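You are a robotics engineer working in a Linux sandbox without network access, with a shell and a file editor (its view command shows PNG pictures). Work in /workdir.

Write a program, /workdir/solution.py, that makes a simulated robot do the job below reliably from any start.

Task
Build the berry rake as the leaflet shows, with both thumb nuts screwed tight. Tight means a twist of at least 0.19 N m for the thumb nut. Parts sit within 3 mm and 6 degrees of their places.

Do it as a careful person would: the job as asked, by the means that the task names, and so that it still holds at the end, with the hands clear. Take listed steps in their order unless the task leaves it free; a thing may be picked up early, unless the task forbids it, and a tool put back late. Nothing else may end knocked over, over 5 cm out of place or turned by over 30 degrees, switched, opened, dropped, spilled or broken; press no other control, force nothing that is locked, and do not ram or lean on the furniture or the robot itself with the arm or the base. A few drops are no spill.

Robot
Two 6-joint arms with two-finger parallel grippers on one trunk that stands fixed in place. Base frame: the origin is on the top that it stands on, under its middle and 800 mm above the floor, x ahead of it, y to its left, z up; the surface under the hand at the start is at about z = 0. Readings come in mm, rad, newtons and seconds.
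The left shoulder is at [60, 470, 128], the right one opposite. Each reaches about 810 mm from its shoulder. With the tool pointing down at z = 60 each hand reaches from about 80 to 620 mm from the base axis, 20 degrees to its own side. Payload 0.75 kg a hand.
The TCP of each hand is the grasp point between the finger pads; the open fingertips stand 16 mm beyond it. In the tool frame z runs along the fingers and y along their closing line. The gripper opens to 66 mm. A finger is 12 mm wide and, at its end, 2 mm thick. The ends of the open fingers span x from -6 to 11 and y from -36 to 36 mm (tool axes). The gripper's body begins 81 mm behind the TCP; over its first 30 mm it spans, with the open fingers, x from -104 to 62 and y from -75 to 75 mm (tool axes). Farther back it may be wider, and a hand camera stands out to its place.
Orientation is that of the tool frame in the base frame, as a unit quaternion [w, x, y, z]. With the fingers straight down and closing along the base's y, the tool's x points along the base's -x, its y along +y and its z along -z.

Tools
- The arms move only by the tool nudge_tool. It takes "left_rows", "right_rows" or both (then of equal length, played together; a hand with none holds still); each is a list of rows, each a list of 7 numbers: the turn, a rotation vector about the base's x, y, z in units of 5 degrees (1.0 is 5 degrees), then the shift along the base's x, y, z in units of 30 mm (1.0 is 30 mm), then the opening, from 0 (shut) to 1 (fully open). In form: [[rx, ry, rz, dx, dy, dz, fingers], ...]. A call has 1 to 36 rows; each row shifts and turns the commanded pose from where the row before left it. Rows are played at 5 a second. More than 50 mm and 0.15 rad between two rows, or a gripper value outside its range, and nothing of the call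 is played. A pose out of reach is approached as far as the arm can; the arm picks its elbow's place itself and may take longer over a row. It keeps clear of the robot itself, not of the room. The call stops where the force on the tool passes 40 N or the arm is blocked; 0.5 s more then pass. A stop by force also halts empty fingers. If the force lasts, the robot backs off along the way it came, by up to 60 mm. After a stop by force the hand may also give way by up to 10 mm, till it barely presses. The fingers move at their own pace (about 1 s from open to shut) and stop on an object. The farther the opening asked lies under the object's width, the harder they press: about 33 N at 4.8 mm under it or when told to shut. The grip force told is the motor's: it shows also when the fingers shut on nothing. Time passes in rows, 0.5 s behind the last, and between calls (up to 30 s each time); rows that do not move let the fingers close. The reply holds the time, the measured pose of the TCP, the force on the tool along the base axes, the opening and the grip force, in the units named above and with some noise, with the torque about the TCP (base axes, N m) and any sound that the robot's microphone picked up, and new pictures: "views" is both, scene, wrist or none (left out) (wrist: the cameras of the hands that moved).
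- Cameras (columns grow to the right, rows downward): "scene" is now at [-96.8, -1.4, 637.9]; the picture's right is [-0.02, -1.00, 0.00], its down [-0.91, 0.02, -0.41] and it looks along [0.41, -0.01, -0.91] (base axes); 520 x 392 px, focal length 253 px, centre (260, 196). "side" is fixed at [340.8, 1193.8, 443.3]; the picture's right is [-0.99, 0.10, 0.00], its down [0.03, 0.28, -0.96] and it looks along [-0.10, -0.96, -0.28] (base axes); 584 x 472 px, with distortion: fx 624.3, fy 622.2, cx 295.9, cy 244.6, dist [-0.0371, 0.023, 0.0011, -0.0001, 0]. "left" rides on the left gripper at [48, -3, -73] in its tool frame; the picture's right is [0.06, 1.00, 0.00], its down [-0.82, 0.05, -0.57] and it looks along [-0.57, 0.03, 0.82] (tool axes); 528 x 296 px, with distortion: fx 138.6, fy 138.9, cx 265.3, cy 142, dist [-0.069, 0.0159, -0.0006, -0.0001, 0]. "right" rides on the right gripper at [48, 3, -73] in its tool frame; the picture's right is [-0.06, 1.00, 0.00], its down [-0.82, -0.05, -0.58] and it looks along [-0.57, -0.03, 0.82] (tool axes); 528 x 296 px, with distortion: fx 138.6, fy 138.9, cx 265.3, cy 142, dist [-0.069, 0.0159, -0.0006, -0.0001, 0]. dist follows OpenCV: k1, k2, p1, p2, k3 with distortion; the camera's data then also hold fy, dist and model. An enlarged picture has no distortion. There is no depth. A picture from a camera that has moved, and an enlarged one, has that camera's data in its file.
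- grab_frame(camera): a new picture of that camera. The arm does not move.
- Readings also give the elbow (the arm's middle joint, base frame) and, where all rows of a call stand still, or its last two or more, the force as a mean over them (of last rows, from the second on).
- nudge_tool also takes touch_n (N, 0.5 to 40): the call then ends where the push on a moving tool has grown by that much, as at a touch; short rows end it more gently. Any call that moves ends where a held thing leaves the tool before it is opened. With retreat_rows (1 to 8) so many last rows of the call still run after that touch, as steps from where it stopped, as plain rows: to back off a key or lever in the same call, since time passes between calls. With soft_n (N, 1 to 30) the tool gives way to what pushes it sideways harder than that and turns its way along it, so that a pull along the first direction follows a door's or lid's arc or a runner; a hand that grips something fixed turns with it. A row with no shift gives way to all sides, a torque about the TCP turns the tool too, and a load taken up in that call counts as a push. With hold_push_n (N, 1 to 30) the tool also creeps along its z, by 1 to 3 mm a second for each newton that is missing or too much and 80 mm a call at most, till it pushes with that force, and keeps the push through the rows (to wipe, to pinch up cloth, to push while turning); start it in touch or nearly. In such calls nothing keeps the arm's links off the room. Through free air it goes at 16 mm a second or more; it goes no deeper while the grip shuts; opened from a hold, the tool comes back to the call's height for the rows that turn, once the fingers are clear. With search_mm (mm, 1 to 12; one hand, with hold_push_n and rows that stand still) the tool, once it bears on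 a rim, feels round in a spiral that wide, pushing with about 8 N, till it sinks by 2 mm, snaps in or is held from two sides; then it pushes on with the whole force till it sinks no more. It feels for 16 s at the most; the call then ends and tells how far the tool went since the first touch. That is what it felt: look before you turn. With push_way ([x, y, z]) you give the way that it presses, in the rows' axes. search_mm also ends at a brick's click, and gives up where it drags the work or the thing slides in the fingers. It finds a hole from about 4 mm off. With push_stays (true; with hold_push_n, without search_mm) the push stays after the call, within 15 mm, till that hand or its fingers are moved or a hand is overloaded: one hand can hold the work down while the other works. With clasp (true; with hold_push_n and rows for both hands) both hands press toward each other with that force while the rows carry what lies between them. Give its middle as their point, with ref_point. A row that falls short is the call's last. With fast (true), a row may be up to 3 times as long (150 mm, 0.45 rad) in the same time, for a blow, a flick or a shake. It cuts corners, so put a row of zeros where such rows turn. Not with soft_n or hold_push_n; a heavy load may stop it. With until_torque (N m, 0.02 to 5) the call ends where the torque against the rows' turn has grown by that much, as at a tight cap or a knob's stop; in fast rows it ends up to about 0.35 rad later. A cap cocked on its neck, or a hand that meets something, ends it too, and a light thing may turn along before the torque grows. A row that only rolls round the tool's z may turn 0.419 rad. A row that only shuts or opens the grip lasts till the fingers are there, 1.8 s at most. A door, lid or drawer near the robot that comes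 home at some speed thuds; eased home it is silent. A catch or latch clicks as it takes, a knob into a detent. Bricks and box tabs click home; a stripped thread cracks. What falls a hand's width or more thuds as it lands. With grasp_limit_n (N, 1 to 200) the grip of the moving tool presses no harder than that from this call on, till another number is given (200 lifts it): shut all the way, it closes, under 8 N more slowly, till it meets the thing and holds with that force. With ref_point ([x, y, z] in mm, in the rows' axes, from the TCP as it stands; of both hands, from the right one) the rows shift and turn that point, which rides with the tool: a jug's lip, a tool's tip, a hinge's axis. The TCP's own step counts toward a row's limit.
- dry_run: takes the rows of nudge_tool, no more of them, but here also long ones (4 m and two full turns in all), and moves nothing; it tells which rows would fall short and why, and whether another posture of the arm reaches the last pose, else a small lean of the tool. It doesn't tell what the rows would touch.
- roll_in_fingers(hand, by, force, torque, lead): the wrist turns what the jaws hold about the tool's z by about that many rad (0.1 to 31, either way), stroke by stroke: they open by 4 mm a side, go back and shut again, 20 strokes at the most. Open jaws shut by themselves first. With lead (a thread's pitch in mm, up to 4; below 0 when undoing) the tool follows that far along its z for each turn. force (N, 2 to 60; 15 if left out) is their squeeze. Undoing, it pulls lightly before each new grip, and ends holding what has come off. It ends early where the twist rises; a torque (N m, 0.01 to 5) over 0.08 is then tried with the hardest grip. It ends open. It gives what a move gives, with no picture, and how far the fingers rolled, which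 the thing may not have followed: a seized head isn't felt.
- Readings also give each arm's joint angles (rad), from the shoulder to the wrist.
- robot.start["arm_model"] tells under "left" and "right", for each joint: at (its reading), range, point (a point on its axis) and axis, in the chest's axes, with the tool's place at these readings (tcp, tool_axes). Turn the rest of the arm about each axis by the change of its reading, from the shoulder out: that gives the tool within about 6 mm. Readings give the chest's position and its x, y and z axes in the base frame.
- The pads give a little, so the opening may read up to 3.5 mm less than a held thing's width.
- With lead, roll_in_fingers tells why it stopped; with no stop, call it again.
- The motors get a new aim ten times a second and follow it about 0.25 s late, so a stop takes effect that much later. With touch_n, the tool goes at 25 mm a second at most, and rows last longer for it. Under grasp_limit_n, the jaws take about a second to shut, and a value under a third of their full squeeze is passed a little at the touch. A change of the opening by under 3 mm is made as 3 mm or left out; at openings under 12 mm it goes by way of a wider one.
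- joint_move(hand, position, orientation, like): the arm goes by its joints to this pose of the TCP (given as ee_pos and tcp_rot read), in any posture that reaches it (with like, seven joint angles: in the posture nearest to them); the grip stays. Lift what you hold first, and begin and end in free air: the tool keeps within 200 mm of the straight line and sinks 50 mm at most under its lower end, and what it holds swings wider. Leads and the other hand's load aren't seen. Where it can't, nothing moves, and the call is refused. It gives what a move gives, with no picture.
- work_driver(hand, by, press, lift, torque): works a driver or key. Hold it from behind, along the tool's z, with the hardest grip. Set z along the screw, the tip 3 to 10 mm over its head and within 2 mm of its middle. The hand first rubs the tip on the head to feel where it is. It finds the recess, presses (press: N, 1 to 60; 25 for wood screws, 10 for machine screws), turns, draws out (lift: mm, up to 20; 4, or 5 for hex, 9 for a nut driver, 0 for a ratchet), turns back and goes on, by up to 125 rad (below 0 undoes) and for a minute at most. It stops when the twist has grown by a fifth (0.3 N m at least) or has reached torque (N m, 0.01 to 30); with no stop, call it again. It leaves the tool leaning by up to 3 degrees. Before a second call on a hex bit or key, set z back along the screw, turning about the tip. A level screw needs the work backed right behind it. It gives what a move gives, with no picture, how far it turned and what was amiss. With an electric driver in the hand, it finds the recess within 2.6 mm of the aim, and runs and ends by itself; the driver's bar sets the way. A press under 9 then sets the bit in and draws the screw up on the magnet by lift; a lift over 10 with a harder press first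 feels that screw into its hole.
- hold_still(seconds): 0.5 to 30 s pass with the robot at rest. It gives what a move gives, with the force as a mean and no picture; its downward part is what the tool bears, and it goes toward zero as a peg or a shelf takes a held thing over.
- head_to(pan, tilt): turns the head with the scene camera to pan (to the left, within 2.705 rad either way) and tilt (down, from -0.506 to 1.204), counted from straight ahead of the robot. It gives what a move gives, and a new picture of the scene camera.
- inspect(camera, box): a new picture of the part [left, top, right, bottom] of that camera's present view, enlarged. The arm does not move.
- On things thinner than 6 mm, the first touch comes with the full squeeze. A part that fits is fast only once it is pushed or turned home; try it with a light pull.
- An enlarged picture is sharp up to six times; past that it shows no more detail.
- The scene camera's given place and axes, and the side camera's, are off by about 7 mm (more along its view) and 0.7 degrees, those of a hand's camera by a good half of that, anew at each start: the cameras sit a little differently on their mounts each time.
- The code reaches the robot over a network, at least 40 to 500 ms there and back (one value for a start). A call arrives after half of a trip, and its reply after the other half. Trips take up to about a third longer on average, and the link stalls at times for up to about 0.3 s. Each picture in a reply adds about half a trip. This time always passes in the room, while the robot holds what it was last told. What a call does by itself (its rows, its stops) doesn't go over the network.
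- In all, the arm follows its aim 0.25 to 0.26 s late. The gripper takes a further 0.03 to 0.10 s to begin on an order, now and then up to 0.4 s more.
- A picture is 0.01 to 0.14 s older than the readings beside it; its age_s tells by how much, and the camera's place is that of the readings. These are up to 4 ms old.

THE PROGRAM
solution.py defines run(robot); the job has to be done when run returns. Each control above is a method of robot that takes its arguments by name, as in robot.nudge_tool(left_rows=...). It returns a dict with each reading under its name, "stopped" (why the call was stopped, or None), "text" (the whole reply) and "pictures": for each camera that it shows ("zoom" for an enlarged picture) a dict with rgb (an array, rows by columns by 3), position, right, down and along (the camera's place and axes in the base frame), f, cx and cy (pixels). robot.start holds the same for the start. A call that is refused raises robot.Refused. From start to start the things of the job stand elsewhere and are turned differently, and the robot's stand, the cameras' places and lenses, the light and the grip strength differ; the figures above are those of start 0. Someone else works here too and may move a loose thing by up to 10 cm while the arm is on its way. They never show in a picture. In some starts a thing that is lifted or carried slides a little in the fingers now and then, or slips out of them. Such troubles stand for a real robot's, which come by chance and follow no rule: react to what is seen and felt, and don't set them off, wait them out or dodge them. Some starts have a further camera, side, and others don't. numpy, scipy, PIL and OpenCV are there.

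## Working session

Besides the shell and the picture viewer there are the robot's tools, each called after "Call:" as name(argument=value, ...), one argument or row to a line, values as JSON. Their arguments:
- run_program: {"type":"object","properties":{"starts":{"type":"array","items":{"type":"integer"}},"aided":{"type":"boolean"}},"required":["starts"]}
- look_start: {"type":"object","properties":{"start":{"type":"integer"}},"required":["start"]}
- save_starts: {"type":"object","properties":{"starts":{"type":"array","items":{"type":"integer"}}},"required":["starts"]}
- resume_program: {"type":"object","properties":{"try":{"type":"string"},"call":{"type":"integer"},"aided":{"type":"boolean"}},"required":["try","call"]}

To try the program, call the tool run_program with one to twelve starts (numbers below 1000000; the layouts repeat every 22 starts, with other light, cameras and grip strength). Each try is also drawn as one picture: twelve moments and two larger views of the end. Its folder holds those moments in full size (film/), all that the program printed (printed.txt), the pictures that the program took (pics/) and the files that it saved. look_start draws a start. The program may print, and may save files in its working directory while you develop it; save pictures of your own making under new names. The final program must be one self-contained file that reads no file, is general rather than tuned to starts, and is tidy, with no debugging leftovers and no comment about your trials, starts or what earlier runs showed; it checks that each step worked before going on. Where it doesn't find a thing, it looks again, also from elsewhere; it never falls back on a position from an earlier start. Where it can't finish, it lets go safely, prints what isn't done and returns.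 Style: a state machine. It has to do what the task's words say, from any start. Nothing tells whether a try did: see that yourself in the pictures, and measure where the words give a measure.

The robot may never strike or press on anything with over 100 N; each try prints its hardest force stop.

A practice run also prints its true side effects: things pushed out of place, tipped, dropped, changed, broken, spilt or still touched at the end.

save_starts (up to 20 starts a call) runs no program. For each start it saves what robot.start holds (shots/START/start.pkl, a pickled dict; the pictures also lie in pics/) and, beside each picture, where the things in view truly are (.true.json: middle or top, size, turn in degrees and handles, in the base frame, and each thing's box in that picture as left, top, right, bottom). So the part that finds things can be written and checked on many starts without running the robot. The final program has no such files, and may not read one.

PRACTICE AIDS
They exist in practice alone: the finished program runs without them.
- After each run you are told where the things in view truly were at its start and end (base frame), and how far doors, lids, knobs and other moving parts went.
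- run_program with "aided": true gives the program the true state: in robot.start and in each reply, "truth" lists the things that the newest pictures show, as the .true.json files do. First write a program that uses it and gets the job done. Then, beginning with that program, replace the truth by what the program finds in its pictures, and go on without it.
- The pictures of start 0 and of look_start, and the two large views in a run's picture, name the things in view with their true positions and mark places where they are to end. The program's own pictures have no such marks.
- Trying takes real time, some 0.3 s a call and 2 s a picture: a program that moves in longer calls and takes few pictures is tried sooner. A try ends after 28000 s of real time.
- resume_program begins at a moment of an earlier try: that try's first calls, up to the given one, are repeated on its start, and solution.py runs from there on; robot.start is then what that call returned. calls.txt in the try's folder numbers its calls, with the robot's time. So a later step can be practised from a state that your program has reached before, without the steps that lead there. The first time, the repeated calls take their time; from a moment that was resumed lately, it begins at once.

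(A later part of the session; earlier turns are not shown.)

```bash
cd /workdir && cat src/60_plan.py src/50_head.py src/30_kinds.py
```

```text
# ---------------------------------------------------------------- planning

Transfer = namedtuple('Transfer', 'cost part arm pinch start goal seat')


def within_reach(arm, T):
    """T, drawn toward the shoulder as far as the arm needs; None if that doesn't help."""
    inward = unit(arm.shoulder[:2] - T[:2, 3])
    for distance in (0, 10, 20, 35, 50, 75, 100, 140, 190):
        nearer = shifted(T, *(inward * distance))
        if arm.solve(nearer) is not None:
            return nearer
    return None


def route(world, arm, goal):
    """The lowest way up, across and down to the goal that keeps clear, as three lists of joint angles."""
    def clear(T):
        return world.clearance(arm.cloud(T), arm.held)

    room = 18.0 if arm.held is None else 24.0
    needs = (min(clear(arm.tool) - 2, room), room, min(clear(goal) - 2, room))
    best = (-np.inf, None)
    for extra in (0, 15, 30, 45, 60, 80, 105, 135, 170, 210, 260, 320):
        height = min(arm.tool[2, 3], goal[2, 3]) + extra
        up, over = (within_reach(arm, shifted(T, z=max(0, height - T[2, 3]))) for T in (arm.tool, goal))
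        legs = [None] if up is None or over is None else [arm.line(None, up), arm.line(up, over, 30), arm.line(over, goal)]
        if all(leg is not None for leg in legs):
            poses = [[arm.true_tool(q) for q in leg] for leg in legs]
            poses[1].append(up)
            spare = min(clear(T) - need for leg, need in zip(poses, needs) for T in leg)
            best = max(best, (spare, legs), key=lambda b: b[0])
            if spare >= 0:
                break
    if best[0] < 9 - room:
        raise Setback('no clear way')
    return best[1]


def effort(world, arm, part, T, pinch, lift):
    """What it costs this arm to hold the part at T with this pinch and lift it; None where it can't."""
    tool = T @ pinch.tool
    if tool[2, 2] > -np.cos(np.radians(50)) or abs(tool[2, 1]) > 0.4:
        return None
    q = arm.solve(shifted(tool, z=lift), 1.0)
    if q is None or arm.solve(tool, 1.0) is None:
        return None
    fingers = gripper_cloud(min(pinch.width + 8, arm.FULL_OPENING))
    gap = min(world.clearance(apply(shifted(tool, z=up), fingers), part) for up in (0, 12, 30))
    stretch = np.linalg.norm(apply(tool, (0, 0, -200)) - arm.shoulder)
    strain = max(0, stretch - 550) / 20 + 0.3 * max(0, abs(q[5]) - 2) + 4 * abs(tool[2, 1])
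    return None if gap < 1.5 else max(0, 6 - gap) + strain


def alike(part, T):
    """The poses that can't be told from T; a tilted nut is turned so that its y lies about level."""
    if part.shape is NUT and 6 < tilt_of(T) < 174:
        across = unit(np.cross((0, 0, 1), T[:3, 2]))
        level = frame(np.c_[np.cross(across, T[:3, 2]), across, T[:3, 2]], T[:3, 3])
        return [level @ pose(rz=turn) for turn in (0, 15, -15, 30, -30)]
    return [T @ pose(rz=turn) for turn in part.kind.turns]


class Planner:
    """Chooses hand and pinch for the parts as they lie now."""
    DETOUR = 9.0

    def __init__(self, world, arms, failed=()):
        """failed lists the transfers that have gone wrong; grips like theirs count as dearer."""
        self.world, self.arms, self.known = world, arms, {}
        self.failed = [(plan.arm, plan.start @ plan.pinch.tool) for plan in failed]

    def distrust(self, arm, tool):
        twists = [twist_between(tried, tool) for other, tried in self.failed if other is arm]
        return 3.0 * sum(np.linalg.norm(twist[:3]) < 0.2 and np.linalg.norm(twist[3:]) < 10 for twist in twists)

    def cheapest(self, arm, part, T, pinch, lift):
        """The least effort over the poses like T, with that pose; None if none serves."""
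        key = (arm, part, T.tobytes(), id(pinch), lift)
            costs = [(effort(self.world, arm, part, like, pinch, lift), like) for like in alike(part, T)]
            costs = [(cost + self.distrust(arm, like @ pinch.tool), like) for cost, like in costs if cost is not None]
            self.known[key] = min(costs, key=lambda c: c[0], default=None)

    def transfer(self, part, start, goal, seat=None, limit=np.inf):
        """The best way for one hand to take the part from start to goal, or None; seat tells that the goal is in the rake."""
        best = None
        for pinch in sorted(part.kind.pinches, key=lambda p: p.cost):
            if pinch.cost >= limit or (part.shape is NUT and seat is not None and pinch.cost > 0):
                break
            for arm in self.arms:
                taking = self.cheapest(arm, part, start, pinch, 25)
                giving = taking and self.cheapest(arm, part, goal, pinch, 20 if seat is None else part.kind.entry + 10)
                cost = giving and pinch.cost + taking[0] + giving[0]
                if giving and cost < limit:
                    in_rake = None if seat is None else inv(self.world.body) @ giving[1]
                    limit, best = cost, Transfer(cost, part, arm, pinch, taking[1], giving[1], in_rake)
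        return best

    def free_places(self, part, turns):
        """Poses in which the part would lie on the board with room around it, the handiest first."""
        world = self.world
        spots = [apply(world.board, (x, y, 0)) for x in (-65, 0) for y in range(-280, 321, 40)]
        for spot in sorted(spots, key=lambda spot: np.hypot(spot[0] - 200, spot[1] + 40)):
            for turn in turns:
                T = resting(part.shape, world.board @ turn, spot, BOARD_TOP)
                if (all(map(world.on_board, apply(T, part.shape.corners))) and not world.in_the_way(part, T)
                        and world.clearance(apply(T, part.shape.cloud), part, floor=False) > 20):
                    yield T

    def stations(self, part, turns):
        """Places where the part can be left for another grip, as (pose, seat or None); a side can only stand in a slot."""
        world = self.world
        if part.shape is SIDE:
            places = [(world.body @ seat, seat) for seat in SIDE_SEATS.values()]
            sides = [p for p in world.parts.values() if p.shape is SIDE and p.T is not None]
            return [(T, seat) for T, seat in places if all(np.linalg.norm(p.T[:3, 3] - T[:3, 3]) > 20 for p in sides)]
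        return [] if part.shape is GATE else [(T, None) for T in islice(self.free_places(part, turns), 8)]

    def way_down(self, arm, pinch):
        """The free place on the board that suits the part in this arm's hand best, held with that pinch; or None."""
        part = arm.held
        turns = [pose(rz=yaw) for yaw in range(0, 360, 45)]
        costs = [(effort(self.world, arm, part, T, pinch, 30), T) for T in islice(self.free_places(part, turns), 80)]
        return min((c for c in costs if c[0] is not None), key=lambda c: c[0], default=(None, None))[1]

    def aside(self, part):
        """A transfer that sets the part down, upright if it can, out of the way."""
        for tilt in (0, 90) if part.shape is NUT else (0,):
            turns = [pose(ry=tilt, rz=yaw) for yaw in (0, 90, 180, 270)[:1 if part.shape is NUT and not tilt else 4]]
            best = None
            for station, in_rake in self.stations(part, turns):
                best = self.transfer(part, part.T, station, in_rake, np.inf if best is None else best.cost - 1) or best
            if best:
                return best
        return None

    def step(self, parts, seat):
        """The next transfer toward fitting one of these parts at the seat: straight there, or by a station."""
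        goal = self.world.body @ seat
        plans = [self.transfer(part, part.T, goal, seat) for part in parts]
        best = min(filter(None, plans), key=lambda plan: plan.cost, default=None)
        limit = np.inf if best is None else best.cost - self.DETOUR
        for part in parts:
            turns = [pose(rz=yaw) for yaw in ((0,) if part.shape is NUT else (0, 90, -90))]
            for station, in_rake in self.stations(part, turns) if limit > 0 else ():
                second = self.transfer(part, station, goal, seat, limit)
                first = second and self.transfer(part, part.T, station, in_rake, limit - second.cost)
                if first:
                    limit, best = first.cost + second.cost - 1, first
        for part in parts:
            best = best or self.aside(part)
        return best


# ---------------------------------------------------------------- finding things

def resting(shape, turn, middle, level):
    """The shape turned so, with its middle over a point and its lowest corner on the level."""
    x, y, _ = middle - apply(turn, shape.middle)
    return shifted(turn, x, y, level - apply(turn, shape.cloud)[:, 2].min())


def patches(view, part, world, fingers=()):
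    """The middles of the picture's patches that could be this part, each with how odd it is for that."""
    mask, on_rake = view.likeness(part.kind.material), np.zeros((view.height, view.width), bool)
    alike = [(other.shape, other.T) for other in world.parts.values()
             if other is not part and other.T is not None and part.kind.material in other.kind.colours]
    for shape, T in alike + list(fingers) + ([(BODY, world.body)] if part.kind.material == 'wood' else []):
        mask &= ~view.silhouette(shape, T, 2)
    for shape, T in world.standing(part)[1:]:
        on_rake |= view.silhouette(shape, T, 2)
    usual = {'steel': 5000, 'red': 5000, 'blue': 2500, 'wood': 8000, 'brass': 550}[part.kind.material]
    found = []
    for region, unlikely in ((mask & ~on_rake, 0.0), (mask & on_rake, 1.0)):
        region = cv2.morphologyEx(np.uint8(region), cv2.MORPH_CLOSE, np.ones((5, 5)))
        _, _, stats, middles = cv2.connectedComponentsWithStats(region)
        for area, uv in zip(stats[1:, cv2.CC_STAT_AREA], middles[1:]):
            point = view.on_level(uv, BOARD_TOP + 7)
            oddness = abs(np.log(area / view.scale(point) ** 2 / usual))
            if oddness < 1.9 and world.in_workspace(point):
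                found.append((oddness + unlikely, point))
    return found


def borne_out(view, part, fit, fingers=()):
    """Whether the fitted outline follows the picture's edges and holds the part's colour."""
    if not fit.good(0.42, 20):
        return False
    inside = view.silhouette(part.shape, fit.T)
    for shape, T in fingers:
        inside &= ~view.silhouette(shape, T)
    return part.kind.material == 'steel' or not inside.any() or view.likeness(part.kind.material, 0.5)[inside].mean() > 0.15


def identify(view, part, point, world, fingers=()):
    """Fits a part that shows near the point in any of the ways that it can lie."""
    shape, others = part.shape, world.standing(part)[1:] + list(fingers)
    uv, size, chances = view.project(point), np.linalg.norm(shape.high - shape.low), []
    for level in world.levels(view, uv):
        for rx, ry in part.kind.rests:
            for yaw in range(0, 360 if shape is not NUT or ry % 180 else 1, 20 if shape is not NUT else 30):
                turn = pose(rx=rx, ry=ry, rz=yaw)
                middle = view.on_level(uv, apply(resting(shape, turn, point, level), shape.middle)[2])
                fitter = Fitter([view], shape, resting(shape, turn, middle, level), spread(9, 9, size / 10, 5), others, middle)
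                chances += [(score, T, fitter) for score, T in fitter.guesses(10, 1)]
    fits = [(fitter.rough(T), fitter) for _, T, fitter in sorted(chances, key=lambda c: -c[0])[:20]]
    fits = [(fit, fitter) for fit, fitter in fits if view.inside(view.project(apply(fit.T, shape.cloud))).mean() > 0.9]
    fits = [fitter.refine(fit.T) for fit, fitter in sorted(fits, key=lambda f: -f[0].merit)[:6]]
    return max(fits, key=lambda fit: fit.merit, default=Fit(None))


def search(world, part, views, close_up, fingers=()):
    """The part's pose if it shows in one of the views, or None; close_up takes a picture of given points."""
    found = [patch for view in views for patch in patches(view, part, world, fingers)]
    reach = 0.65 * np.linalg.norm(part.shape.high - part.shape.low)
    for _, point in sorted(found, key=lambda f: f[0])[:6]:
        view = close_up(point + reach * np.array([(1, 1, 0), (1, -1, 0), (-1, 1, 0), (-1, -1, 0)]))
        fit = identify(view, part, point, world, fingers)
        if borne_out(view, part, fit, fingers):
            return fit.T
    return None


class Head:
    """The scene camera; once the board is found, its place is corrected against the board."""
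    GAZES = ((0.0, 1.0), (-0.4, 1.0), (0.4, 1.0), (0.0, 0.75))

    def __init__(self, link, world):
        self.link, self.world = link, world
        self.correction, self.whole = np.eye(4), None

    def turn(self, pan, tilt):
        picture = self.link.call('head_to', pan=pan, tilt=tilt)['pictures']['scene']
        self.whole = View(picture, camera_pose(picture) @ self.correction)

    def view(self, points):
        picture = self.link.enlarge('scene', self.whole, points)
        return View(picture, camera_pose(picture) @ self.correction)

    def board_views(self, board):
        """Two enlarged pictures that cover the board and the table in front of it."""
        return [self.view(apply(board, [(x, y, z) for x in (-230, 125) for y in ys for z in (0, 50)]))
                for ys in ((-20, 480), (-390, 100))]

    def guess_board(self):
        """Slides the colours of the parts in their holders over the picture."""
        along = np.linspace(-1, 1, 9)[:, None]
        spots = [('red', apply(home, along * (45, 0, 0) + (35, 0, 40))) for home in SIDE_HOMES]
        spots += [('red', apply(HANDLE_HOME, along * (40, 0, 0) + (0, 0, 50))), ('blue', apply(HANDLE_HOME, along * (0, 55, 0))),
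                  ('blue', apply(GATE_HOME, along * (0, 45, 0))), ('wood', apply(TOP_HOME, along * (0, 60, 0) + (0, 0, 10))),
                  ('wood', apply(BODY_HOME, along * (0, 45, 0) + (0, 0, 10)))]
        maps = {m: cv2.GaussianBlur(np.float32(self.whole.likeness(m)), (0, 0), 2.0) for m in ('red', 'blue', 'wood')}
        places = np.stack(np.meshgrid(np.arange(150, 480, 6.0), np.arange(-450, 450, 6.0), [0.0]), axis=-1).reshape(-1, 3)
        best = (-1, None)
        for yaw in range(-30, 31, 5):
            score = 0
            for material, points in spots:
                uv = self.whole.project(places[:, None] + apply(pose(rz=yaw), points))
                score = score + np.sqrt(cv2.remap(maps[material], np.float32(uv), None, cv2.INTER_LINEAR).mean(axis=1))
            best = max(best, (score.max(), pose(*places[score.argmax()], rz=yaw)), key=lambda b: b[0])
        return best[1]

    def find_board(self):
        for gaze in self.GAZES:
            self.turn(*gaze)
            guess = self.guess_board()
            self.world.lay_out(guess)
            group = [(shape, inv(guess) @ T) for shape, T in self.world.standing()]
            views = self.board_views(guess)
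            fit = Fitter([self.whole], group, guess, spread(1, 3, 10, 8)).search(100)
            fit = Fitter(views, group, fit.T, spread(1, 1, 4, 10)).search(100)
            if fit.good(0.42, 300):
                upright = twisted(fit.T, np.r_[np.cross(fit.T[:3, 2], (0, 0, 1)), 0, 0, 0], self.whole.eye)
                along = self.whole.place[:3, 2]
                board = levelled(shifted(upright, *(-along * upright[2, 3] / along[2])), 0)
                self.correction = inv(self.whole.place) @ board @ inv(fit.T) @ self.whole.place
                self.whole.place = self.whole.place @ self.correction
                self.world.lay_out(board)
                return
        raise Setback('the parts board is not to be seen')

    def find_rake(self):
        """Looks for the rake where it stood, and then all around."""
        world = self.world
        guess, loose = levelled(world.body, BOARD_TOP), [(p.shape, p.T) for p in world.parts.values() if p.loose()]
        for wide in (False, True):
            if wide:
                view = self.view(apply(guess, [(x, y, 0) for x in (-230, 160) for y in (-190, 190)]))
                guess = Fitter([view], world.rake(), guess, spread(0.3, 15, 50, 0.5), loose).search(300, 12).T
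            view = self.view(apply(guess, [(x, y, z) for x in (-135, 70) for y in (-90, 90) for z in (0, 100)]))
            fit = Fitter([view], world.rake(), guess, spread(0.3, 3, 6, 0.7), loose).search()
            if fit.good(0.45, 100):
                return world.move_body(levelled(fit.T, BOARD_TOP))
        raise Setback('the rake is not to be seen')

    def confirm(self, part, T, sigma):
        """The part's pose, if it shows about at T."""
        view = self.view(apply(T, part.shape.middle + 1.3 * (part.shape.corners - part.shape.middle)))
        others = self.world.standing(part)
        fit = Fitter([view], part.shape, T, sigma, others, apply(T, part.shape.middle)).search(30, 3)
        return fit.T if borne_out(view, part, fit) else None

    def search(self, part):
        """The part's pose wherever it lies on or by the board, or None."""
        return search(self.world, part, self.board_views(self.world.board), self.view)


# ---------------------------------------------------------------- how each sort of part is handled

Pinch = namedtuple('Pinch', 'tool width cost')


def pinches(x, z, width, yaws, leans, cost=0.0, y=0.0):
    """Ways to hold a part, as tool poses in its frame; a leaning fingertip stays as low as an upright one."""
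    return [Pinch(grasp(x, y, z + 4 * abs(np.sin(np.radians(lean))), yaw, lean), width, cost + abs(lean) / 10)
            for yaw in yaws for lean in leans]


def nut_pinches():
    """Across the rim, deep or shallow; an upright tool has the nut on its own axis."""
    return [Pinch(pose(z=z, rz=yaw) @ pose(ry=180 - lean) @ pose(z=depth - TIP_Z), 25.5, cost + abs(lean) / 10)
            for z, depth, cost in ((11, 3, 0), (13, 2, 3)) for yaw in (0, 180)
            for lean in (0, 15, -15, 30, -30, 45, -45, 60, -60, 90, -90, 135, -135, 180)]


@dataclass
class Kind:
    shape: Shape
    colours: tuple              # its materials; it is sought by the first
    pinches: list
    marks: list                 # the points that have to meet their counterparts
    entry: float                # height over the seat at which they do
    play: float                 # how far off they may then be
    rests: list                 # the ways it can lie, as turns about x and y
    turns: tuple = (0,)         # turns about z that leave it the same
    peek: float = 0.0           # how far in front of its seat it is held so as not to hide the studs
    proud: float = 0.0          # height over the seat at which it comes to rest

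    @property
    def material(self):
        return self.colours[0]


LEANS = (0, 15, -15, 30, -30, 42, -42)
KINDS = {
    'comb': Kind(COMB, ('steel',), [p for y in (0, 14, -14, 24, -24) for p in pinches(0, 7, 21.8, (90, -90), LEANS, abs(y) / 12, y)],
                 [(0, 35, 0), (0, -35, 0)], 18, 0.6, [(0, 0)]),
    'side': Kind(SIDE, ('red',), [p for x in (2, -6, -14) for p in pinches(x, 42 + min(x + 6, 0) * 0.45, 8, (0, 180), LEANS, (2 - x) / 4)],
                 SIDE_TONGUE, SLOT_DEPTH, 0.4, [(0, 0), (90, 0), (-90, 0)]),
    'gate': Kind(GATE, ('blue',), pinches(0, -3.5, 8.5, (90, -90), LEANS), [(0, 65, 0), (0, -65, 0)], 8, 0.9,
                 [(0, 0), (0, 84)], (0, 180)),
    'top': Kind(TOP, ('wood',), pinches(0, 2.5, 58, (90, -90), LEANS), [(15, 50, 0), (15, -50, 0)], 32, 0.5, [(0, 0)],
                peek=60),
    'handle': Kind(HANDLE, ('blue', 'red'), pinches(0, 42, 22, (0, 180), LEANS), [(0, 50, 0), (0, -50, 0)], 22, 0.6,
                   [(0, 0), (0, 55), (130, 0)], (0, 180), peek=32),
    'nut': Kind(NUT, ('brass',), nut_pinches(), [(0, 0, 0)], 16, 0.5,
                [(0, 0), (0, 35), (0, 90), (0, 180)], tuple(range(0, 360, 30)), proud=THREAD_LENGTH),
}


class Part:
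    def __init__(self, name, kind):
        self.name, self.kind = name, KINDS[kind]
        self.shape = self.kind.shape
        self.T = None           # where it was last seen
        self.seat = None        # its pose in the body's frame, once it is fitted there
        self.tight = False

    def loose(self):
        """Whether it is known to lie somewhere outside the rake."""
        return self.T is not None and self.seat is None

    def middle(self):
        return apply(self.T, self.shape.middle)


class World:
    """The parts board, the rake's body and the parts, in the base frame."""
    MAST = Shape([rod((0, 0, 0), (-45, 0, 640), 32, weight=0), lathe([(50, 0), (50, 25)], weight=0)])

    def __init__(self):
        self.board = self.body = None
        self.parts = {name: Part(name, name.split()[-1])
                      for name in ('comb', 'near side', 'far side', 'gate', 'top', 'handle', 'first nut', 'second nut')}

    def lay_out(self, board):
        """Expects the parts that have a holder in it."""
        self.board, self.body = board, board @ BODY_HOME
        homes = zip(('near side', 'far side', 'gate', 'top', 'handle'), SIDE_HOMES + (GATE_HOME, TOP_HOME, HANDLE_HOME))
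        for name, home in homes:
            self.parts[name].T = board @ home

    def move_body(self, T):
        self.body = T
        for part in self.parts.values():
            if part.seat is not None:
                part.T = T @ part.seat

    def rake(self, without=None):
        """The rake as far as it is built, in the body's frame."""
        return [(BODY, np.eye(4))] + [(p.shape, p.seat) for p in self.parts.values() if p.seat is not None and p is not without]

    def standing(self, without=None):
        parts = [(p.shape, p.T) for p in self.parts.values() if p.T is not None and p is not without]
        return [(BOARD, self.board), (BODY, self.body)] + parts

    def on_board(self, point, margin=0.0):
        return bool(BOARD.solids[0].holds(apply(inv(self.board), [(point[0], point[1], 5)]), margin)[0])

    def levels(self, view, uv):
        """The heights at which a thing seen at this pixel may lie: on the board or the table, or on the rake."""
        found = [BOARD_TOP if self.on_board(view.on_level(uv, BOARD_TOP + 7), 4.0) else 0.0]
        tops = []
        for shape, seat in self.rake():
            T = self.body @ seat
            for solid in shape.rough:
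                top = apply(T, solid.points)[:, 2].max()
                if solid.holds(apply(inv(T), [view.on_level(uv, top + 7) - (0, 0, 8)]), 2.0)[0]:
                    tops.append(top)
        return found + sorted(set(np.round(tops)))[-2:]

    def in_the_way(self, part, T):
        """Whether a part lying at T is on the ground that the finished rake takes up, or hard by it."""
        x, y, _ = apply(inv(self.body) @ T, part.shape.cloud).T
        return bool(((x > -140) & (x < 60) & (np.abs(y) < 84)).any())

    def in_workspace(self, point):
        x, y, _ = apply(inv(self.board), point)
        return -280 < x < 150 and -400 < y < 520

    def clearance(self, cloud, without=None, far=30.0, floor=True):
        """How far the points keep from all that stands here, and from the clutter behind and beside the board."""
        x, y, z = apply(inv(self.board), cloud).T
        clutter = min((127 + 0.6 * z - x).min() / 1.17, np.maximum(y + 385, z - 240).min(), np.maximum(520 - y, z - 120).min())
        things = self.standing(without) + [(self.MAST, np.eye(4))]
        if not floor:
            things[0] = (HOLDERS, self.board)
        return min(z.min() if floor else far, clutter, *(shape.distance(apply(inv(T), cloud), far) for shape, T in things))
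```

```bash
cd /workdir && cat tools/lg.sh tools/mt.py; sed -n '/^\[662 /,/^\[690 /p' runs/024_start45/log.txt | cut -c1-170; ls runs/024_start45 | grep '^f' | tail -30
```

```text
#!/bin/bash
# lg.sh run [from-pattern] : compact log
sed -n "/${2:-.}/,\$p" /workdir/runs/$1*/log.txt | grep -v "confirm\|CHOOSE\|LOCATE\|== PLAN" | sed 's/match /m/; s/\.jpg//; s/  */ /g; s/\[ /[/g; s/^\[\([0-9]*\) [0-9]*\]/\1/; s/ fit f/ f/; s/sight_//' | cut -c1-${W:-130}
import sys,glob
from PIL import Image, ImageDraw
# mt.py run cols scale numbers...
run,cols,s=sys.argv[1],int(sys.argv[2]),float(sys.argv[3])
d=glob.glob(f'/workdir/runs/{run}*')[0]
fs=[glob.glob(f'{d}/f{int(n):03d}_*')[0] if n.isdigit() else glob.glob(f'{d}/{n}')[0] for n in sys.argv[4:]]
ims=[Image.open(f).convert('RGB') for f in fs]; ims=[i.resize((int(i.width*s),int(i.height*s)),Image.LANCZOS) for i in ims]
w=max(i.width for i in ims);h=max(i.height for i in ims)
W=Image.new('RGB',(w*cols,h*((len(ims)+cols-1)//cols)))
for k,(i,f) in enumerate(zip(ims,fs)):
    ImageDraw.Draw(i).text((3,3),f.split('/')[-1][:-4],fill=(255,0,255)); W.paste(i,(w*(k%cols),h*(k//cols)))
W.save('/tmp/o.png')
[662 940]   fit f130_confirm.jpg match 0.77 n 60 [ 0.17 -0.05  0.01  0.06  0.05 -0.09]
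[662 940] == PLAN 
[662 940] == PICK second nut left cost 0.4 lean 0 yaw -151 ->[238.35 -46.68  13.  ]
[665 947]   fit f131_sight_part.jpg match 0.67 n 60 [ 0.58 -0.01 -0.22 -1.58  1.04  1.78]
[667 950]   fit f132_sight_part.jpg match 0.61 n 61 [-0.16  0.06 -0.17  0.39  0.2  -0.1 ]
[671 955]   settle True 4 [[0.2, 0.9, -0.2]]
[674 959]   grip 0.0 -> 24.9 force 33
[676 961]   fit f133_sight_held.jpg match 0.59 n 57 [ 0.09 -0.13 -0.03  0.07 -0.06  0.2 ]
[676 961] == SET_DOWN 
[680 970]   fit f134_sight_held.jpg match 0.42 n 57 [ 0.23  0.21 -0.04  0.03 -0.   -0.05]
[680 970] PRINT set_down: the second nut does not show in the fingers
[680 970] == RECOVER 
[684 979]   fit f135_find_rake.jpg match 0.58 n 552 [-0.    0.06  0.1   0.67 -0.36 -0.7 ]
[684 979]   body [ 327.1 -246.1   13. ] yaw -1.5 tilt 0.0
[685 979]   fit f136_sight_held.jpg match 0.40 n 57 [ 0.15  0.28 -0.03  0.13  0.01 -0.25]
[685 979] PRINT recover: the second nut does not show in the fingers
[685 979] == RECOVER 
[686 979]   fit f137_find_rake.jpg match 0.59 n 554 [-0.01  0.07  0.   -0.01  0.02 -0.7 ]
[686 979]   body [ 327.1 -246.    13. ] yaw -1.5 tilt 0.0
[687 979]   fit f138_sight_held.jpg match 0.39 n 57 [ 0.13  0.41 -0.01  0.06  0.04 -0.15]
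[687 979] PRINT recover: the second nut does not show in the fingers
[687 979] == RECOVER 
[688 979]   fit f139_find_rake.jpg match 0.57 n 554 [ 0.    0.11 -0.   -0.1   0.02 -0.69]
[688 979]   body [ 327. -246.   13.] yaw -1.5 tilt 0.0
[689 979]   fit f140_sight_held.jpg match 0.39 n 57 [ 0.1   0.27 -0.03  0.1   0.01 -0.2 ]
[689 979] PRINT recover: the second nut does not show in the fingers
[689 979] == RECOVER 
[690 979]   fit f141_find_rake.jpg match 0.57 n 554 [-0.    0.1  -0.    0.02 -0.02 -0.72]
f123_check_seated.jpg
f124_sight_rake.jpg
f125_check_seated.jpg
f126_sight_rake.jpg
f127_check_seated.jpg
f128_sight_rake.jpg
f129_check_seated.jpg
f130_confirm.jpg
f131_sight_part.jpg
f132_sight_part.jpg
f133_sight_held.jpg
f134_sight_held.jpg
f135_find_rake.jpg
f136_sight_held.jpg
f137_find_rake.jpg
f138_sight_held.jpg
f139_find_rake.jpg
f140_sight_held.jpg
f141_find_rake.jpg
f142_sight_held.jpg
f143_find_rake.jpg
f144_sight_held.jpg
f145_find_rake.jpg
f146_sight_held.jpg
f147_find_rake.jpg
f148_sight_held.jpg
f149_find_rake.jpg
f150_sight_held.jpg
film
film.png
```

```bash
cd /workdir && python3 tools/mt.py 024_start45 2 0.7 133 134 136 138
```

```text
(no output)
```

View /tmp/o.png

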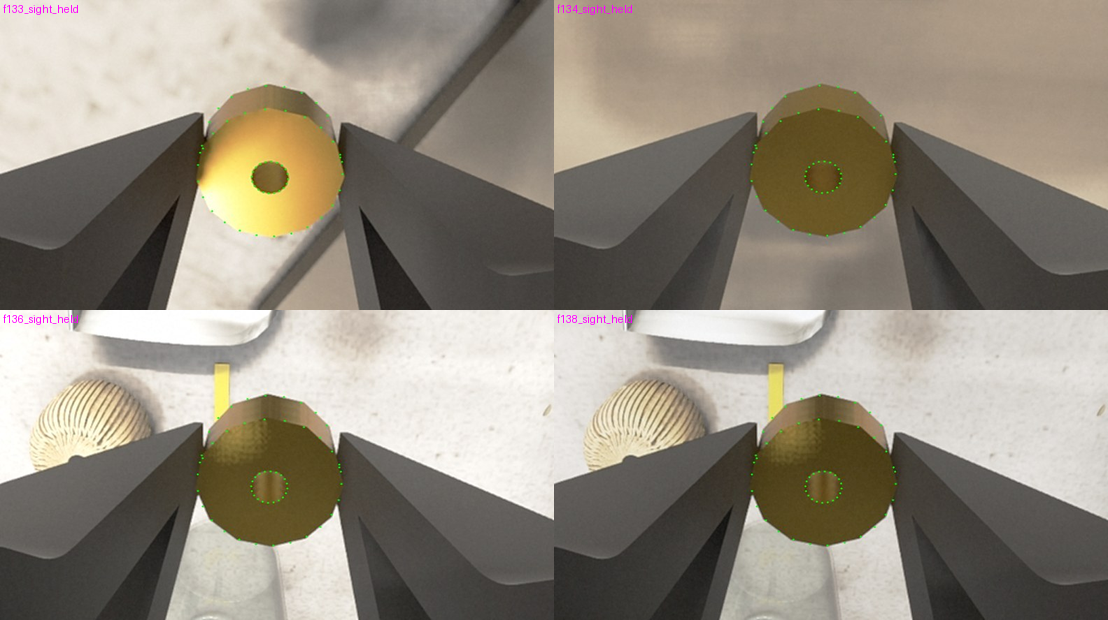

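```bash
cd /workdir && cat src/20_vision.py
```

```text
# ---------------------------------------------------------------- pictures and model fitting

class View:
    """A picture with its camera; place is the camera's pose in the frame that one works in."""
    BINS = 8

    def __init__(self, picture, place=None):
        self.rgb = np.ascontiguousarray(picture['rgb'][:, :, :3]).astype(np.float32)
        self.height, self.width = self.rgb.shape[:2]
        self.focal = np.array([picture['f'], picture.get('fy', picture['f'])], float)
        self.centre = np.array([picture['cx'], picture['cy']], float) - 0.5
        self.dist = picture.get('dist')
        self.place = camera_pose(picture) if place is None else place
        self._oriented = None

    @property
    def eye(self):
        return self.place[:3, 3]

    def project(self, P):
        Q = (np.asarray(P, float) - self.eye) @ self.place[:3, :3]
        xy = Q[..., :2] / np.maximum(Q[..., 2:], 1e-3)
        if self.dist is not None:
            r2 = np.minimum((xy ** 2).sum(axis=-1, keepdims=True), 6.0)
            xy = xy * (1 + self.dist[0] * r2 + self.dist[1] * r2 ** 2)
        return xy * self.focal + self.centre

    def ray(self, uv):
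        xy = (np.asarray(uv, float) - self.centre) / self.focal
        return np.concatenate([xy, np.ones_like(xy[..., :1])], axis=-1) @ self.place[:3, :3].T

    def on_level(self, uv, z):
        ray = self.ray(uv)
        return self.eye + ray * (z - self.eye[2]) / ray[..., 2:]

    def inside(self, uv, border=3):
        return ((uv >= border) & (uv <= np.array([self.width, self.height]) - 1 - border)).all(axis=-1)

    def sample(self, uv):
        flat = uv.reshape(len(uv), -1, 2).astype(np.float32)
        colours = cv2.remap(self.rgb, flat, None, cv2.INTER_LINEAR, borderMode=cv2.BORDER_REPLICATE)
        return colours.reshape(uv.shape[:-1] + (3,))

    def scale(self, point):
        """Pixels to the millimetre at a point."""
        return self.focal[0] / np.linalg.norm(point - self.eye)

    def silhouette(self, shape, T, grow=0):
        mask = np.zeros((self.height, self.width), np.uint8)
        for solid in shape.rough:
            P = apply(T, solid.points)
            if ((P - self.eye) @ self.place[:3, 2]).min() > 5:
                cv2.fillConvexPoly(mask, cv2.convexHull(self.project(P).round().astype(np.int32)), 1)
        return cv2.dilate(mask, np.ones((2 * grow + 1,) * 2)) > 0

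    def gradients(self):
        """For each pixel: how clear an edge it lies on, and the direction of that edge's normal."""
        log = np.log(cv2.GaussianBlur(self.rgb, (0, 0), 0.9) + 14)
        gx, gy = (_tinted(cv2.Sobel(log, cv2.CV_32F, a, 1 - a) / 4) for a in (1, 0))
        xx, xy, yy = ((a * b).sum(axis=2) for a, b in ((gx, gx), (gx, gy), (gy, gy)))
        power = np.hypot(xx - yy, 2 * xy)
        return power / (power + 0.10 ** 2), 0.5 * np.arctan2(2 * xy, xx - yy)

    def ribbing(self, spacing):
        """For each pixel: how much of the fine detail over a patch of the table around it repeats at this spacing."""
        period = spacing * self.scale(self.on_level(self.centre, 0))
        ground = self.on_level(np.stack(np.meshgrid(np.arange(self.width), np.arange(self.height)), axis=-1), 12.0)
        grey = np.log(self.rgb.mean(axis=2) + 14)
        grey -= cv2.GaussianBlur(grey, (0, 0), period / 3)

        def around(layer):
            return cv2.GaussianBlur(np.float32(layer), (0, 0), period)

        phases = (ground @ (np.cos(a), np.sin(a), 0) * 2 * np.pi / spacing for a in np.radians(np.arange(0, 180, 5)))
        power = np.max([sum(around(grey * wave(k * phase)) ** 2 for wave in (np.cos, np.sin) for k in (1, 2))
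                        for phase in phases], axis=0)
        patch = cv2.getStructuringElement(cv2.MORPH_ELLIPSE, (int(4.5 * period) | 1,) * 2)
        return cv2.morphologyEx(2 * power / (around(grey ** 2) + 0.012 ** 2), cv2.MORPH_OPEN, patch)

    def likeness(self, material, strictness=1.0):
        """Which pixels look like this material; the steel comb is told by the even spacing of its tines."""
        if material == 'steel':
            ribbing = self.ribbing(TINE_SPACING)
            return ribbing > 0.45 * strictness * ribbing.max()
        r, g, b = np.moveaxis(np.log(cv2.GaussianBlur(self.rgb, (0, 0), 0.8) + 10), 2, 0)
        return {'red': r - np.maximum(g, b) - np.abs(g - b) > 0.5 * strictness,
                'blue': b - np.maximum(r, g) > 0.35 * strictness,
                'wood': (g - b > 0.24 * strictness) & (g - b < 0.6 / strictness) & (np.abs(r - g - 0.14) < 0.19 / strictness),
                'brass': (g - b > 0.55 * strictness) & (np.abs(r - g - 0.27) < 0.33 / strictness)}[material]

    def oriented(self):
        """Half-size maps of edge strength, one for each direction of the edge's normal."""
        if self._oriented is None:
            strength, angle = self.gradients()
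            maps = []
            for k in range(self.BINS):
                layer = (strength * np.cos(angle - k * np.pi / self.BINS) ** 8).astype(np.float32)
                layer = cv2.GaussianBlur(cv2.dilate(layer, np.ones((3, 3))), (0, 0), 1.2)[::2, ::2]
                maps.append(layer - 0.6 * cv2.blur(layer, (15, 15)))
            self._oriented = np.array(maps)
        return self._oriented


def camera_pose(picture):
    axes = np.array([picture['right'], picture['down'], picture['along']], float).T
    return frame(Rotation.from_matrix(axes).as_matrix(), picture['position'])


def _tinted(change):
    """A change of colour with the change of hue stressed, as shadows change mostly brightness."""
    grey = change.mean(axis=-1, keepdims=True)
    return 0.577 * grey + 1.3 * (change - grey)


def spread(tilt, yaw, lateral, height):
    """Standard deviations of a pose in degrees and mm, as a twist."""
    return np.r_[np.radians([tilt, tilt, yaw]), lateral, lateral, height]


class Outline:
    """The edge samples of a group of shapes that one view shows."""

    def __init__(self, view, group, T, occluders, limit):
        everything = [(shape, T @ place) for shape, place in group] + list(occluders)
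        points, tangents, lengths = [], [], []
        for shape, place in group:
            rows, here = shape.rows, T @ place
            sight = unit(apply(inv(here), view.eye) - rows[:, :3])
            f1, f2 = (sight * rows[:, 6:9]).sum(axis=1), (sight * rows[:, 9:12]).sum(axis=1)
            rows = rows[np.where(rows[:, 13] > 0, f1 * f2 < 0, np.maximum(f1, f2) > 0.03)]
            P = apply(here, rows[:, :3])
            keep = view.inside(view.project(P)) & ((P - view.eye) @ view.place[:3, 2] > 15)
            points.append(P[keep])
            tangents.append(rows[keep, 3:6] @ here[:3, :3].T)
            lengths.append(rows[keep, 12])
        P, D, length = np.vstack(points), np.vstack(tangents), np.concatenate(lengths)
        pixels = np.linalg.norm(view.project(P + D * 0.1) - view.project(P), axis=1) * 10 * length
        chance = np.minimum(pixels / 4, 1)
        chance *= min(1.0, 1.5 * limit / max(chance.sum(), 1))
        keep = (np.arange(len(P)) * 0.6180339887) % 1 < chance
        P, D = P[keep], D[keep]
        for shape, place in everything:
            back = inv(place)
            keep = ~shape.hides(apply(back, P), apply(back, view.eye))
            P, D = P[keep], D[keep]
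        self.view, self.P, self.D = view, apply(inv(T), P), D @ T[:3, :3]

    def at(self, T):
        """The samples' places, pixels and picture normals with the group at T."""
        P = apply(T, self.P)
        uv = self.view.project(P)
        along = unit(self.view.project(P + self.D @ T[:3, :3].T * 0.1) - uv)
        return P, uv, np.c_[-along[:, 1], along[:, 0]]

    def slopes(self, P, normal, pivot):
        """How far each sample moves along its normal for a twist about pivot."""
        uv = self.view.project(P)
        g = np.stack([((self.view.project(P + 0.05 * e) - uv) * normal).sum(axis=1) / 0.05 for e in np.eye(3)], axis=1)
        return np.c_[np.cross(P - pivot, g), g]

    def edges(self, uv, normal, reach):
        """Offsets and strengths of the picture's edges along each normal."""
        steps = np.arange(-reach - 3, reach + 4)
        along = np.c_[normal[:, 1], -normal[:, 0]]
        grid = (uv[:, None, None] + steps[None, :, None, None] * normal[:, None, None]
                + np.array([-2.0, -1, 0, 1, 2])[None, None, :, None] * along[:, None, None])
        profile = self.view.sample(grid).mean(axis=2)
        change = profile[:, 3:-1] - profile[:, 1:-3]
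        level = (profile[:, 4:] + profile[:, :-4]) / 2 + 14
        size = np.linalg.norm(change, axis=2)
        before, here, after = size[:, :-2], size[:, 1:-1], size[:, 2:]
        power = (_tinted(change / level)[:, 1:-1] ** 2).sum(axis=2)
        strength = power / (power + 0.09 ** 2) * (0.6 + 0.4 * power / (power + 0.4 ** 2))
        strength *= (here >= before) & (here > after)
        offset = np.clip(0.5 * (before - after) / np.minimum(before - 2 * here + after, -1e-6), -0.5, 0.5)
        return steps[3:-3] + offset, strength


class Fit:
    """A fitted pose, the share of its edges that the pictures bear out, and how sure it is."""

    def __init__(self, T, match=0.0, count=0, evidence=None, merit=-np.inf):
        self.T, self.match, self.count, self.evidence, self.merit = T, match, count, evidence, merit

    def good(self, match=0.4, count=40):
        return self.match >= match and self.count >= count


class Fitter:
    """Fits a rigid group of shapes to views, given a guess and its spread or covariance about a pivot."""

    def __init__(self, views, group, guess, sigma, occluders=(), pivot=None, axes=None):
        self.views, self.guess, self.occluders = views, guess, occluders
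        self.group = [(group, np.eye(4))] if isinstance(group, Shape) else group
        self.pivot = guess[:3, 3] if pivot is None else np.asarray(pivot, float)
        self.root = np.diag(sigma) if np.ndim(sigma) == 1 else np.linalg.cholesky(sigma)
        if axes is not None:
            self.root = np.kron(np.eye(2), axes[:3, :3]) @ self.root
        self.stiffness = np.linalg.inv(self.root @ self.root.T)

    def outlines(self, T, limit):
        found = [Outline(view, self.group, T, self.occluders, limit) for view in self.views]
        return [o for o in found if len(o.P) > 3]

    def refine(self, T, widths=(1.6, 1.1, 0.8, 0.7), limit=700):
        """Pulls the outline onto the nearest edges, with ever less tolerance."""
        result, outlines = Fit(T), []
        for stage, width in enumerate(widths):
            if stage % 3 == 0:
                outlines = self.outlines(T, limit)
            if not outlines:
                return Fit(T)
            J, offsets, strengths = [], [], []
            for outline in outlines:
                P, uv, normal = outline.at(T)
                offset, strength = outline.edges(uv, normal, int(2.5 * width + 1.5))
                J.append(outline.slopes(P, normal, self.pivot))
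                offsets.append(offset)
                strengths.append(strength * outline.view.inside(uv)[:, None])
            J, offsets, strengths = np.vstack(J), np.vstack(offsets), np.vstack(strengths)
            strayed, step = twist_between(self.guess, T, self.pivot), np.zeros(6)
            for _ in range(5):
                pull = strengths * np.exp(-0.5 * ((offsets - (J @ step)[:, None]) / width) ** 2)
                share = pull / (pull.sum(axis=1, keepdims=True) + 0.25)
                gain = 0.15 / width ** 2
                H = gain * (J.T * share.sum(axis=1)) @ J + self.stiffness
                step = np.linalg.solve(H, gain * J.T @ (share * offsets).sum(axis=1) - self.stiffness @ strayed)
            T = twisted(T, step, self.pivot)
            strayed += step
            match = float(pull.max(axis=1).mean())
            merit = match - 0.004 * strayed @ self.stiffness @ strayed
            result = Fit(T, match, len(J), H - self.stiffness, merit)
        return result

    def guesses(self, tries, keep):
        """The most promising poses with their scores: draws from the spread, each slid over the first view."""
        outline = Outline(self.views[0], self.group, self.guess, self.occluders, 220)
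        if len(outline.P) < 10:
            return []
        view, maps = outline.view, outline.view.oriented()
        P, uv, _ = outline.at(self.guess)
        slide = np.array([outline.slopes(P, np.tile(e, (len(P), 1)), self.pivot).mean(axis=0) for e in np.eye(2)]) @ self.root
        solve = np.linalg.pinv(slide)
        reach = int(np.clip(1.5 * np.linalg.norm(slide, axis=1).max(), 3, 60))
        padded = np.pad(maps, ((0, 0), (reach, reach), (reach, reach)))
        moves = 2.0 * np.stack(np.meshgrid(*[np.arange(-reach, reach + 1)] * 2), axis=-1)
        cost = 0.004 * ((moves @ solve.T) ** 2).sum(axis=-1)
        draws = np.random.default_rng(0).normal(size=(tries, 6)) * 1.2
        draws[0] = 0
        found = []
        for draw in draws - draws @ (solve @ slide).T:
            T = twisted(self.guess, self.root @ draw, self.pivot)
            _, uv, normal = outline.at(T)
            ok = view.inside(uv, 1)
            bins = np.round(np.arctan2(normal[ok, 1], normal[ok, 0]) * View.BINS / np.pi).astype(int) % View.BINS
            score = np.zeros(cost.shape, np.float32)
            for k, (u, v) in zip(bins, np.round(uv[ok] / 2).astype(int)):
                score += padded[k, v:v + 2 * reach + 1, u:u + 2 * reach + 1]
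            score = score / len(uv) - cost - 0.002 * draw @ draw
            best = np.unravel_index(score.argmax(), score.shape)
            found.append((score[best], T, uv.mean(axis=0) + moves[best]))
        poses = []
        for score, T, aim in sorted(found, key=lambda f: -f[0])[:keep]:
            for _ in range(2):
                T = twisted(T, self.root @ solve @ (aim - outline.at(T)[1].mean(axis=0)), self.pivot)
            poses.append((score, T))
        return poses

    def rough(self, T):
        return self.refine(T, (5.0, 3.5, 2.4, 1.6, 1.1), 300)

    def search(self, tries=60, keep=6):
        """The best fit anywhere within the spread."""
        starts = [self.guess] + [T for _, T in self.guesses(tries, keep)]
        return self.refine(max(map(self.rough, starts), key=lambda f: f.merit).T)
```

```bash
cd /workdir && W=150 tools/lg.sh 024_start47 '^\[937 ' | grep -v "sink\|TEXT" | head -90
```

```text
937 == PICK second nut left cost 1.8 lean 0 yaw 30 ->[340.02 -6.86 94.88]
939 f173_part m0.66 n 60 [-0.32 -1.77 0.99 0.02 -0.6 1.16]
941 f174_part m0.61 n 61 [0.1 -0.01 0.07 0.24 0.12 0.46]
945 grip 0.0 -> 24.2 force 34
947 f175_held m0.60 n 58 [0.02 0.04 0.02 -0.38 -0.11 0.13]
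947 == FIT 
952 f176_held m0.69 n 100 [3.12 -2.91 0.01 0.15 0.09 -3.04]
952 PRINT slid second nut [-0. 4. -0. 0. 0. 3.]
953 f177_rake m0.51 n 579 [0.03 0.19 -0.11 -0.21 -0.12 -0.43]
953 body [319.2 -55.1 13. ] yaw -7.0 tilt 0.0
958 f178_held m0.78 n 100 [0.16 -0.24 -0. -0.05 -0.08 -0.1 ]
959 f179_rake m0.50 n 560 [0.29 0.2 0.39 0.58 0.09 -0.72]
959 f180_rake m0.49 n 555 [0.28 0.18 0. 0.09 -0.19 -0.73]
959 body [319.2 -54.8 13. ] yaw -6.9 tilt 0.1
965 settle True 6 [[0.1, 0.2, -0.9]]
976 f181_held m0.81 n 49 [1.11 -1.38 -0.04 -0.05 -0.01 -0.17]
982 f182_held m0.75 n 100 [-0.05 -0.01 0.01 -0.04 -0.07 -0.11]
983 f183_rake m0.50 n 603 [0.15 0.11 -0.05 -1.6 5.72 -0.53]
983 f184_rake m0.50 n 604 [0.17 0.11 -0. 0.07 -0.12 -0.54]
983 body [317.3 -49. 13. ] yaw -7.3 tilt 0.0
989 f185_held m0.81 n 100 [-0.03 -0.24 0.02 0.04 0.05 0.11]
990 f186_rake m0.52 n 548 [0.27 0.18 0.39 0.75 -0.01 -0.74]
990 body [317.6 -48.8 13. ] yaw -7.2 tilt 0.1
990 settle True 0 [[0.5, -0.4, 0.8]]
1003 f187_held m0.83 n 50 [-0.17 -1.08 0.03 -0.04 0.02 -0.01]
1015 settle True 12 [[-0.2, 0.0, 1.5]]
1025 f188_held m0.83 n 50 [0.88 -0.49 -0.05 -0. 0.01 0.06]
1033 settle True 8 [[0.1, -0.1, -0.5]]
1041 f189_held m0.85 n 49 [0.23 -1.26 0.01 -0.01 -0.01 -0.01]
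1047 f190_held m0.71 n 98 [-0.18 -0.12 0.02 -0.08 -0.06 -0.04]
1048 f191_rake m0.51 n 619 [0.21 -0.04 -0.17 -4.47 5.18 -0.3 ]
1048 body [312.9 -43.4 13. ] yaw -7.7 tilt 0.1
1053 f192_held m0.79 n 100 [-0.19 -0.28 0.04 0.07 0.03 -0.03]
1054 f193_rake m0.54 n 570 [0.28 0.17 0.31 0.31 -0.25 -0.59]
1054 body [312.9 -43.5 12.9] yaw -7.7 tilt 0.1
1056 settle True 2 [[0.0, 0.1, 0.5]]
1067 f194_held m0.82 n 50 [-0.08 -0.45 0.02 -0.02 0.01 0.02]
1084 settle False 17 [[1.8, 1.8, -1.5]]
1087 f195_held m0.17 n 55 [-0.49 -0.02 0.09 -1.41 -2.09 1.25]
1087 wide held 0.19 [9.87 -7.65 -1.04 -1.14 -1.55 1.52]
1087 PRINT fit: the second nut does not show in the fingers
1087 == RECOVER 
1092 f196_find_rake m0.29 n 568 [-0.02 0.11 -4.75 15.48 12.34 0.21]
1093 f197_find_rake m0.60 n 578 [-0.05 0.15 -4.56 18.74 26.46 -0.07]
1094 f198_find_rake m0.57 n 580 [0.01 0.13 -0.05 -0.15 -0.09 -0.03]
1094 body [331.5 -17.1 13. ] yaw -12.3 tilt 0.0
1095 f199_held m0.19 n 53 [0.01 0.36 0.02 2.41 0.09 1.3 ]
1095 wide held 0.34 [-0.2 13.54 -0.03 2.13 -0.11 1.68]
1095 f200_held m0.33 n 54 [-0.52 0.51 0.05 -0.07 -0. 0.25]
1095 wide held 0.37 [-0.56 1.36 0.06 -0.25 0.02 0.77]
1095 PRINT recover: the second nut does not show in the fingers
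1095 == RECOVER 
1096 f201_find_rake m0.60 n 582 [-0.01 0.2 0.02 0.01 0.01 -0.03]
1096 body [331.5 -17.1 13. ] yaw -12.2 tilt 0.0
1097 f202_held m0.19 n 50 [0.03 0.16 0.08 2.53 0.23 1.03]
1097 wide held 0.33 [-0.43 13.5 -0.08 2.09 -0.22 1.91]
1097 f203_held m0.34 n 54 [-0.08 0.12 -0.01 -0.06 -0.05 0.12]
1097 PRINT recover: the second nut does not show in the fingers
1097 == RECOVER 
1098 f204_find_rake m0.58 n 582 [-0.03 0.18 -0.01 0.02 -0.02 -0.03]
1098 body [331.5 -17.1 13. ] yaw -12.3 tilt 0.0
1099 f205_held m0.19 n 50 [-0.17 0.02 0.02 -0.41 0.06 0.12]
1099 wide held 0.33 [-0.23 13.87 -0.05 5.11 -0.11 2.24]
1099 f206_held m0.34 n 54 [-0.29 0.17 0.03 -0.02 -0.01 0.08]
1099 PRINT recover: the second nut does not show in the fingers
1099 == RECOVER 
1100 f207_find_rake m0.59 n 580 [-0.01 0.22 0.01 -0.08 0.02 -0.04]
1100 body [331.4 -17.1 13. ] yaw -12.3 tilt 0.0
1101 f208_held m0.19 n 52 [-0.17 -0.21 0.13 2.73 0.35 0.74]
1101 wide held 0.32 [-0.29 13.93 -0.15 1.96 -0.35 2.28]
1101 f209_held m0.33 n 53 [-0.25 0.31 0.01 -0.06 -0.06 0.22]
1101 PRINT recover: the second nut does not show in the fingers
1101 == RECOVER 
1102 f210_find_rake m0.57 n 582 [-0.02 0.22 0.01 0.03 0. -0.06]
1102 body [331.5 -17.1 13. ] yaw -12.2 tilt 0.0
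1103 f211_held m0.23 n 52 [0.44 0.83 -0.01 2.2 -0.04 1.67]
1103 wide held 0.33 [-0.81 13.03 0.08 2.28 0.01 1.18]
1103 f212_held m0.33 n 54 [-0.45 0.15 0.04 -0.03 -0.01 0.1 ]
1103 wide held 0.36 [-0.15 2.25 -0. -0.35 0.02 1.25]
1103 PRINT recover: the second nut does not show in the fingers
1103 == RECOVER 
1104 f213_find_rake m0.60 n 579 [-0.04 0.19 -0.01 0.08 -0.03 -0.06]
1104 body [331.5 -17.1 13. ] yaw -12.3 tilt 0.0
1105 f214_held m0.23 n 53 [-0.19 0.3 0.05 2.46 0.18 1.2 ]
1105 wide held 0.34 [-0.74 15.16 -0.01 1.88 -0.14 2.62]
1105 f215_held m0.36 n 56 [-0.11 0.27 -0.02 -0.06 -0.03 0.16]
1105 PRINT recover: the second nut does not show in the fingers
1105 == RECOVER 
1106 f216_find_rake m0.58 n 582 [-0.04 0.17 0.01 -0. 0.01 -0.05]
1106 body [331.5 -17.1 13. ] yaw -12.2 tilt 0.0
```

```bash
cd /workdir && python3 tools/mt.py 024_start47 3 0.5 175 176 178 181 187 189 194 195 200; sed -n '/^\[953 /,/^\[1003 /p' runs/024_start47/log.txt | cut -c1-150 | grep -v "fit f"
```

```text
[953 1303]   body [319.2 -55.1  13. ] yaw -7.0 tilt 0.0
[959 1309]   body [319.2 -54.8  13. ] yaw -6.9 tilt 0.1
[965 1319]   settle True 6 [[0.1, 0.2, -0.9]]
[966 1320]      sink 3.0>-0.2 [ 0.6 -1. ] F [  6. -11.   1.]
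[967 1321]      sink 3.0>4.5 [-0.2  0.5] F [ 1. -3. -4.]
[968 1322]      sink 3.0>0.0 [-0.2  0.5] F [ 1. -2. -1.]
[969 1323]      sink 3.0>7.2 [ 0.7 -0.4] F [  9. -15.   1.]
[970 1324]      sink 2.4>-0.1 [ 0.6 -0.4] F [  9. -14.   4.]
[971 1326]      sink 2.4>0.1 [ 0.5 -0.4] F [ 10. -14.   4.]
[972 1327]      sink 2.3>0.0 [ 0.5 -0.2] F [ 2. -3.  6.]
[973 1328]      sink 2.3>-0.0 [ 0.6 -0.3] F [-5.  9.  0.]
[974 1329]      sink 2.3>0.1 [ 0.6 -0.3] F [ 6. -8. 11.]
[983 1336]   body [317.3 -49.   13. ] yaw -7.3 tilt 0.0
[990 1344]   body [317.6 -48.8  13. ] yaw -7.2 tilt 0.1
[990 1344]   settle True 0 [[0.5, -0.4, 0.8]]
[991 1347]      sink 3.0>1.0 [ 0.1 -0.8] F [  9. -13.   2.]
[992 1348]      sink 3.0>3.6 [-0.3 -0.8] F [  9. -15.   3.]
[993 1349]      sink 3.0>2.8 [0.2 0.1] F [  8. -14.   2.]
[994 1350]      sink 3.0>1.4 [-0.3  0.7] F [-1.  1.  1.]
[995 1351]      sink 3.0>2.0 [ 0.2 -0.1] F [-1.  2.  2.]
[996 1352]      sink 3.0>2.4 [0. 0.] F [  9. -14.   4.]
[997 1354]      sink 2.5>0.0 [ 0.1 -0. ] F [ 2. -4.  8.]
[998 1355]      sink 2.4>-0.0 [0.1 0. ] F [-2.  2.  6.]
[999 1356]      sink 2.4>0.1 [ 0.2 -0.1] F [-6. 10.  4.]
[1000 1357]      sink 2.3>-0.1 [0.1 0. ] F [-5.  7.  8.]
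[1001 1358]      sink 2.4>0.1 [ 0.2 -0.1] F [-5. 11.  8.]
```

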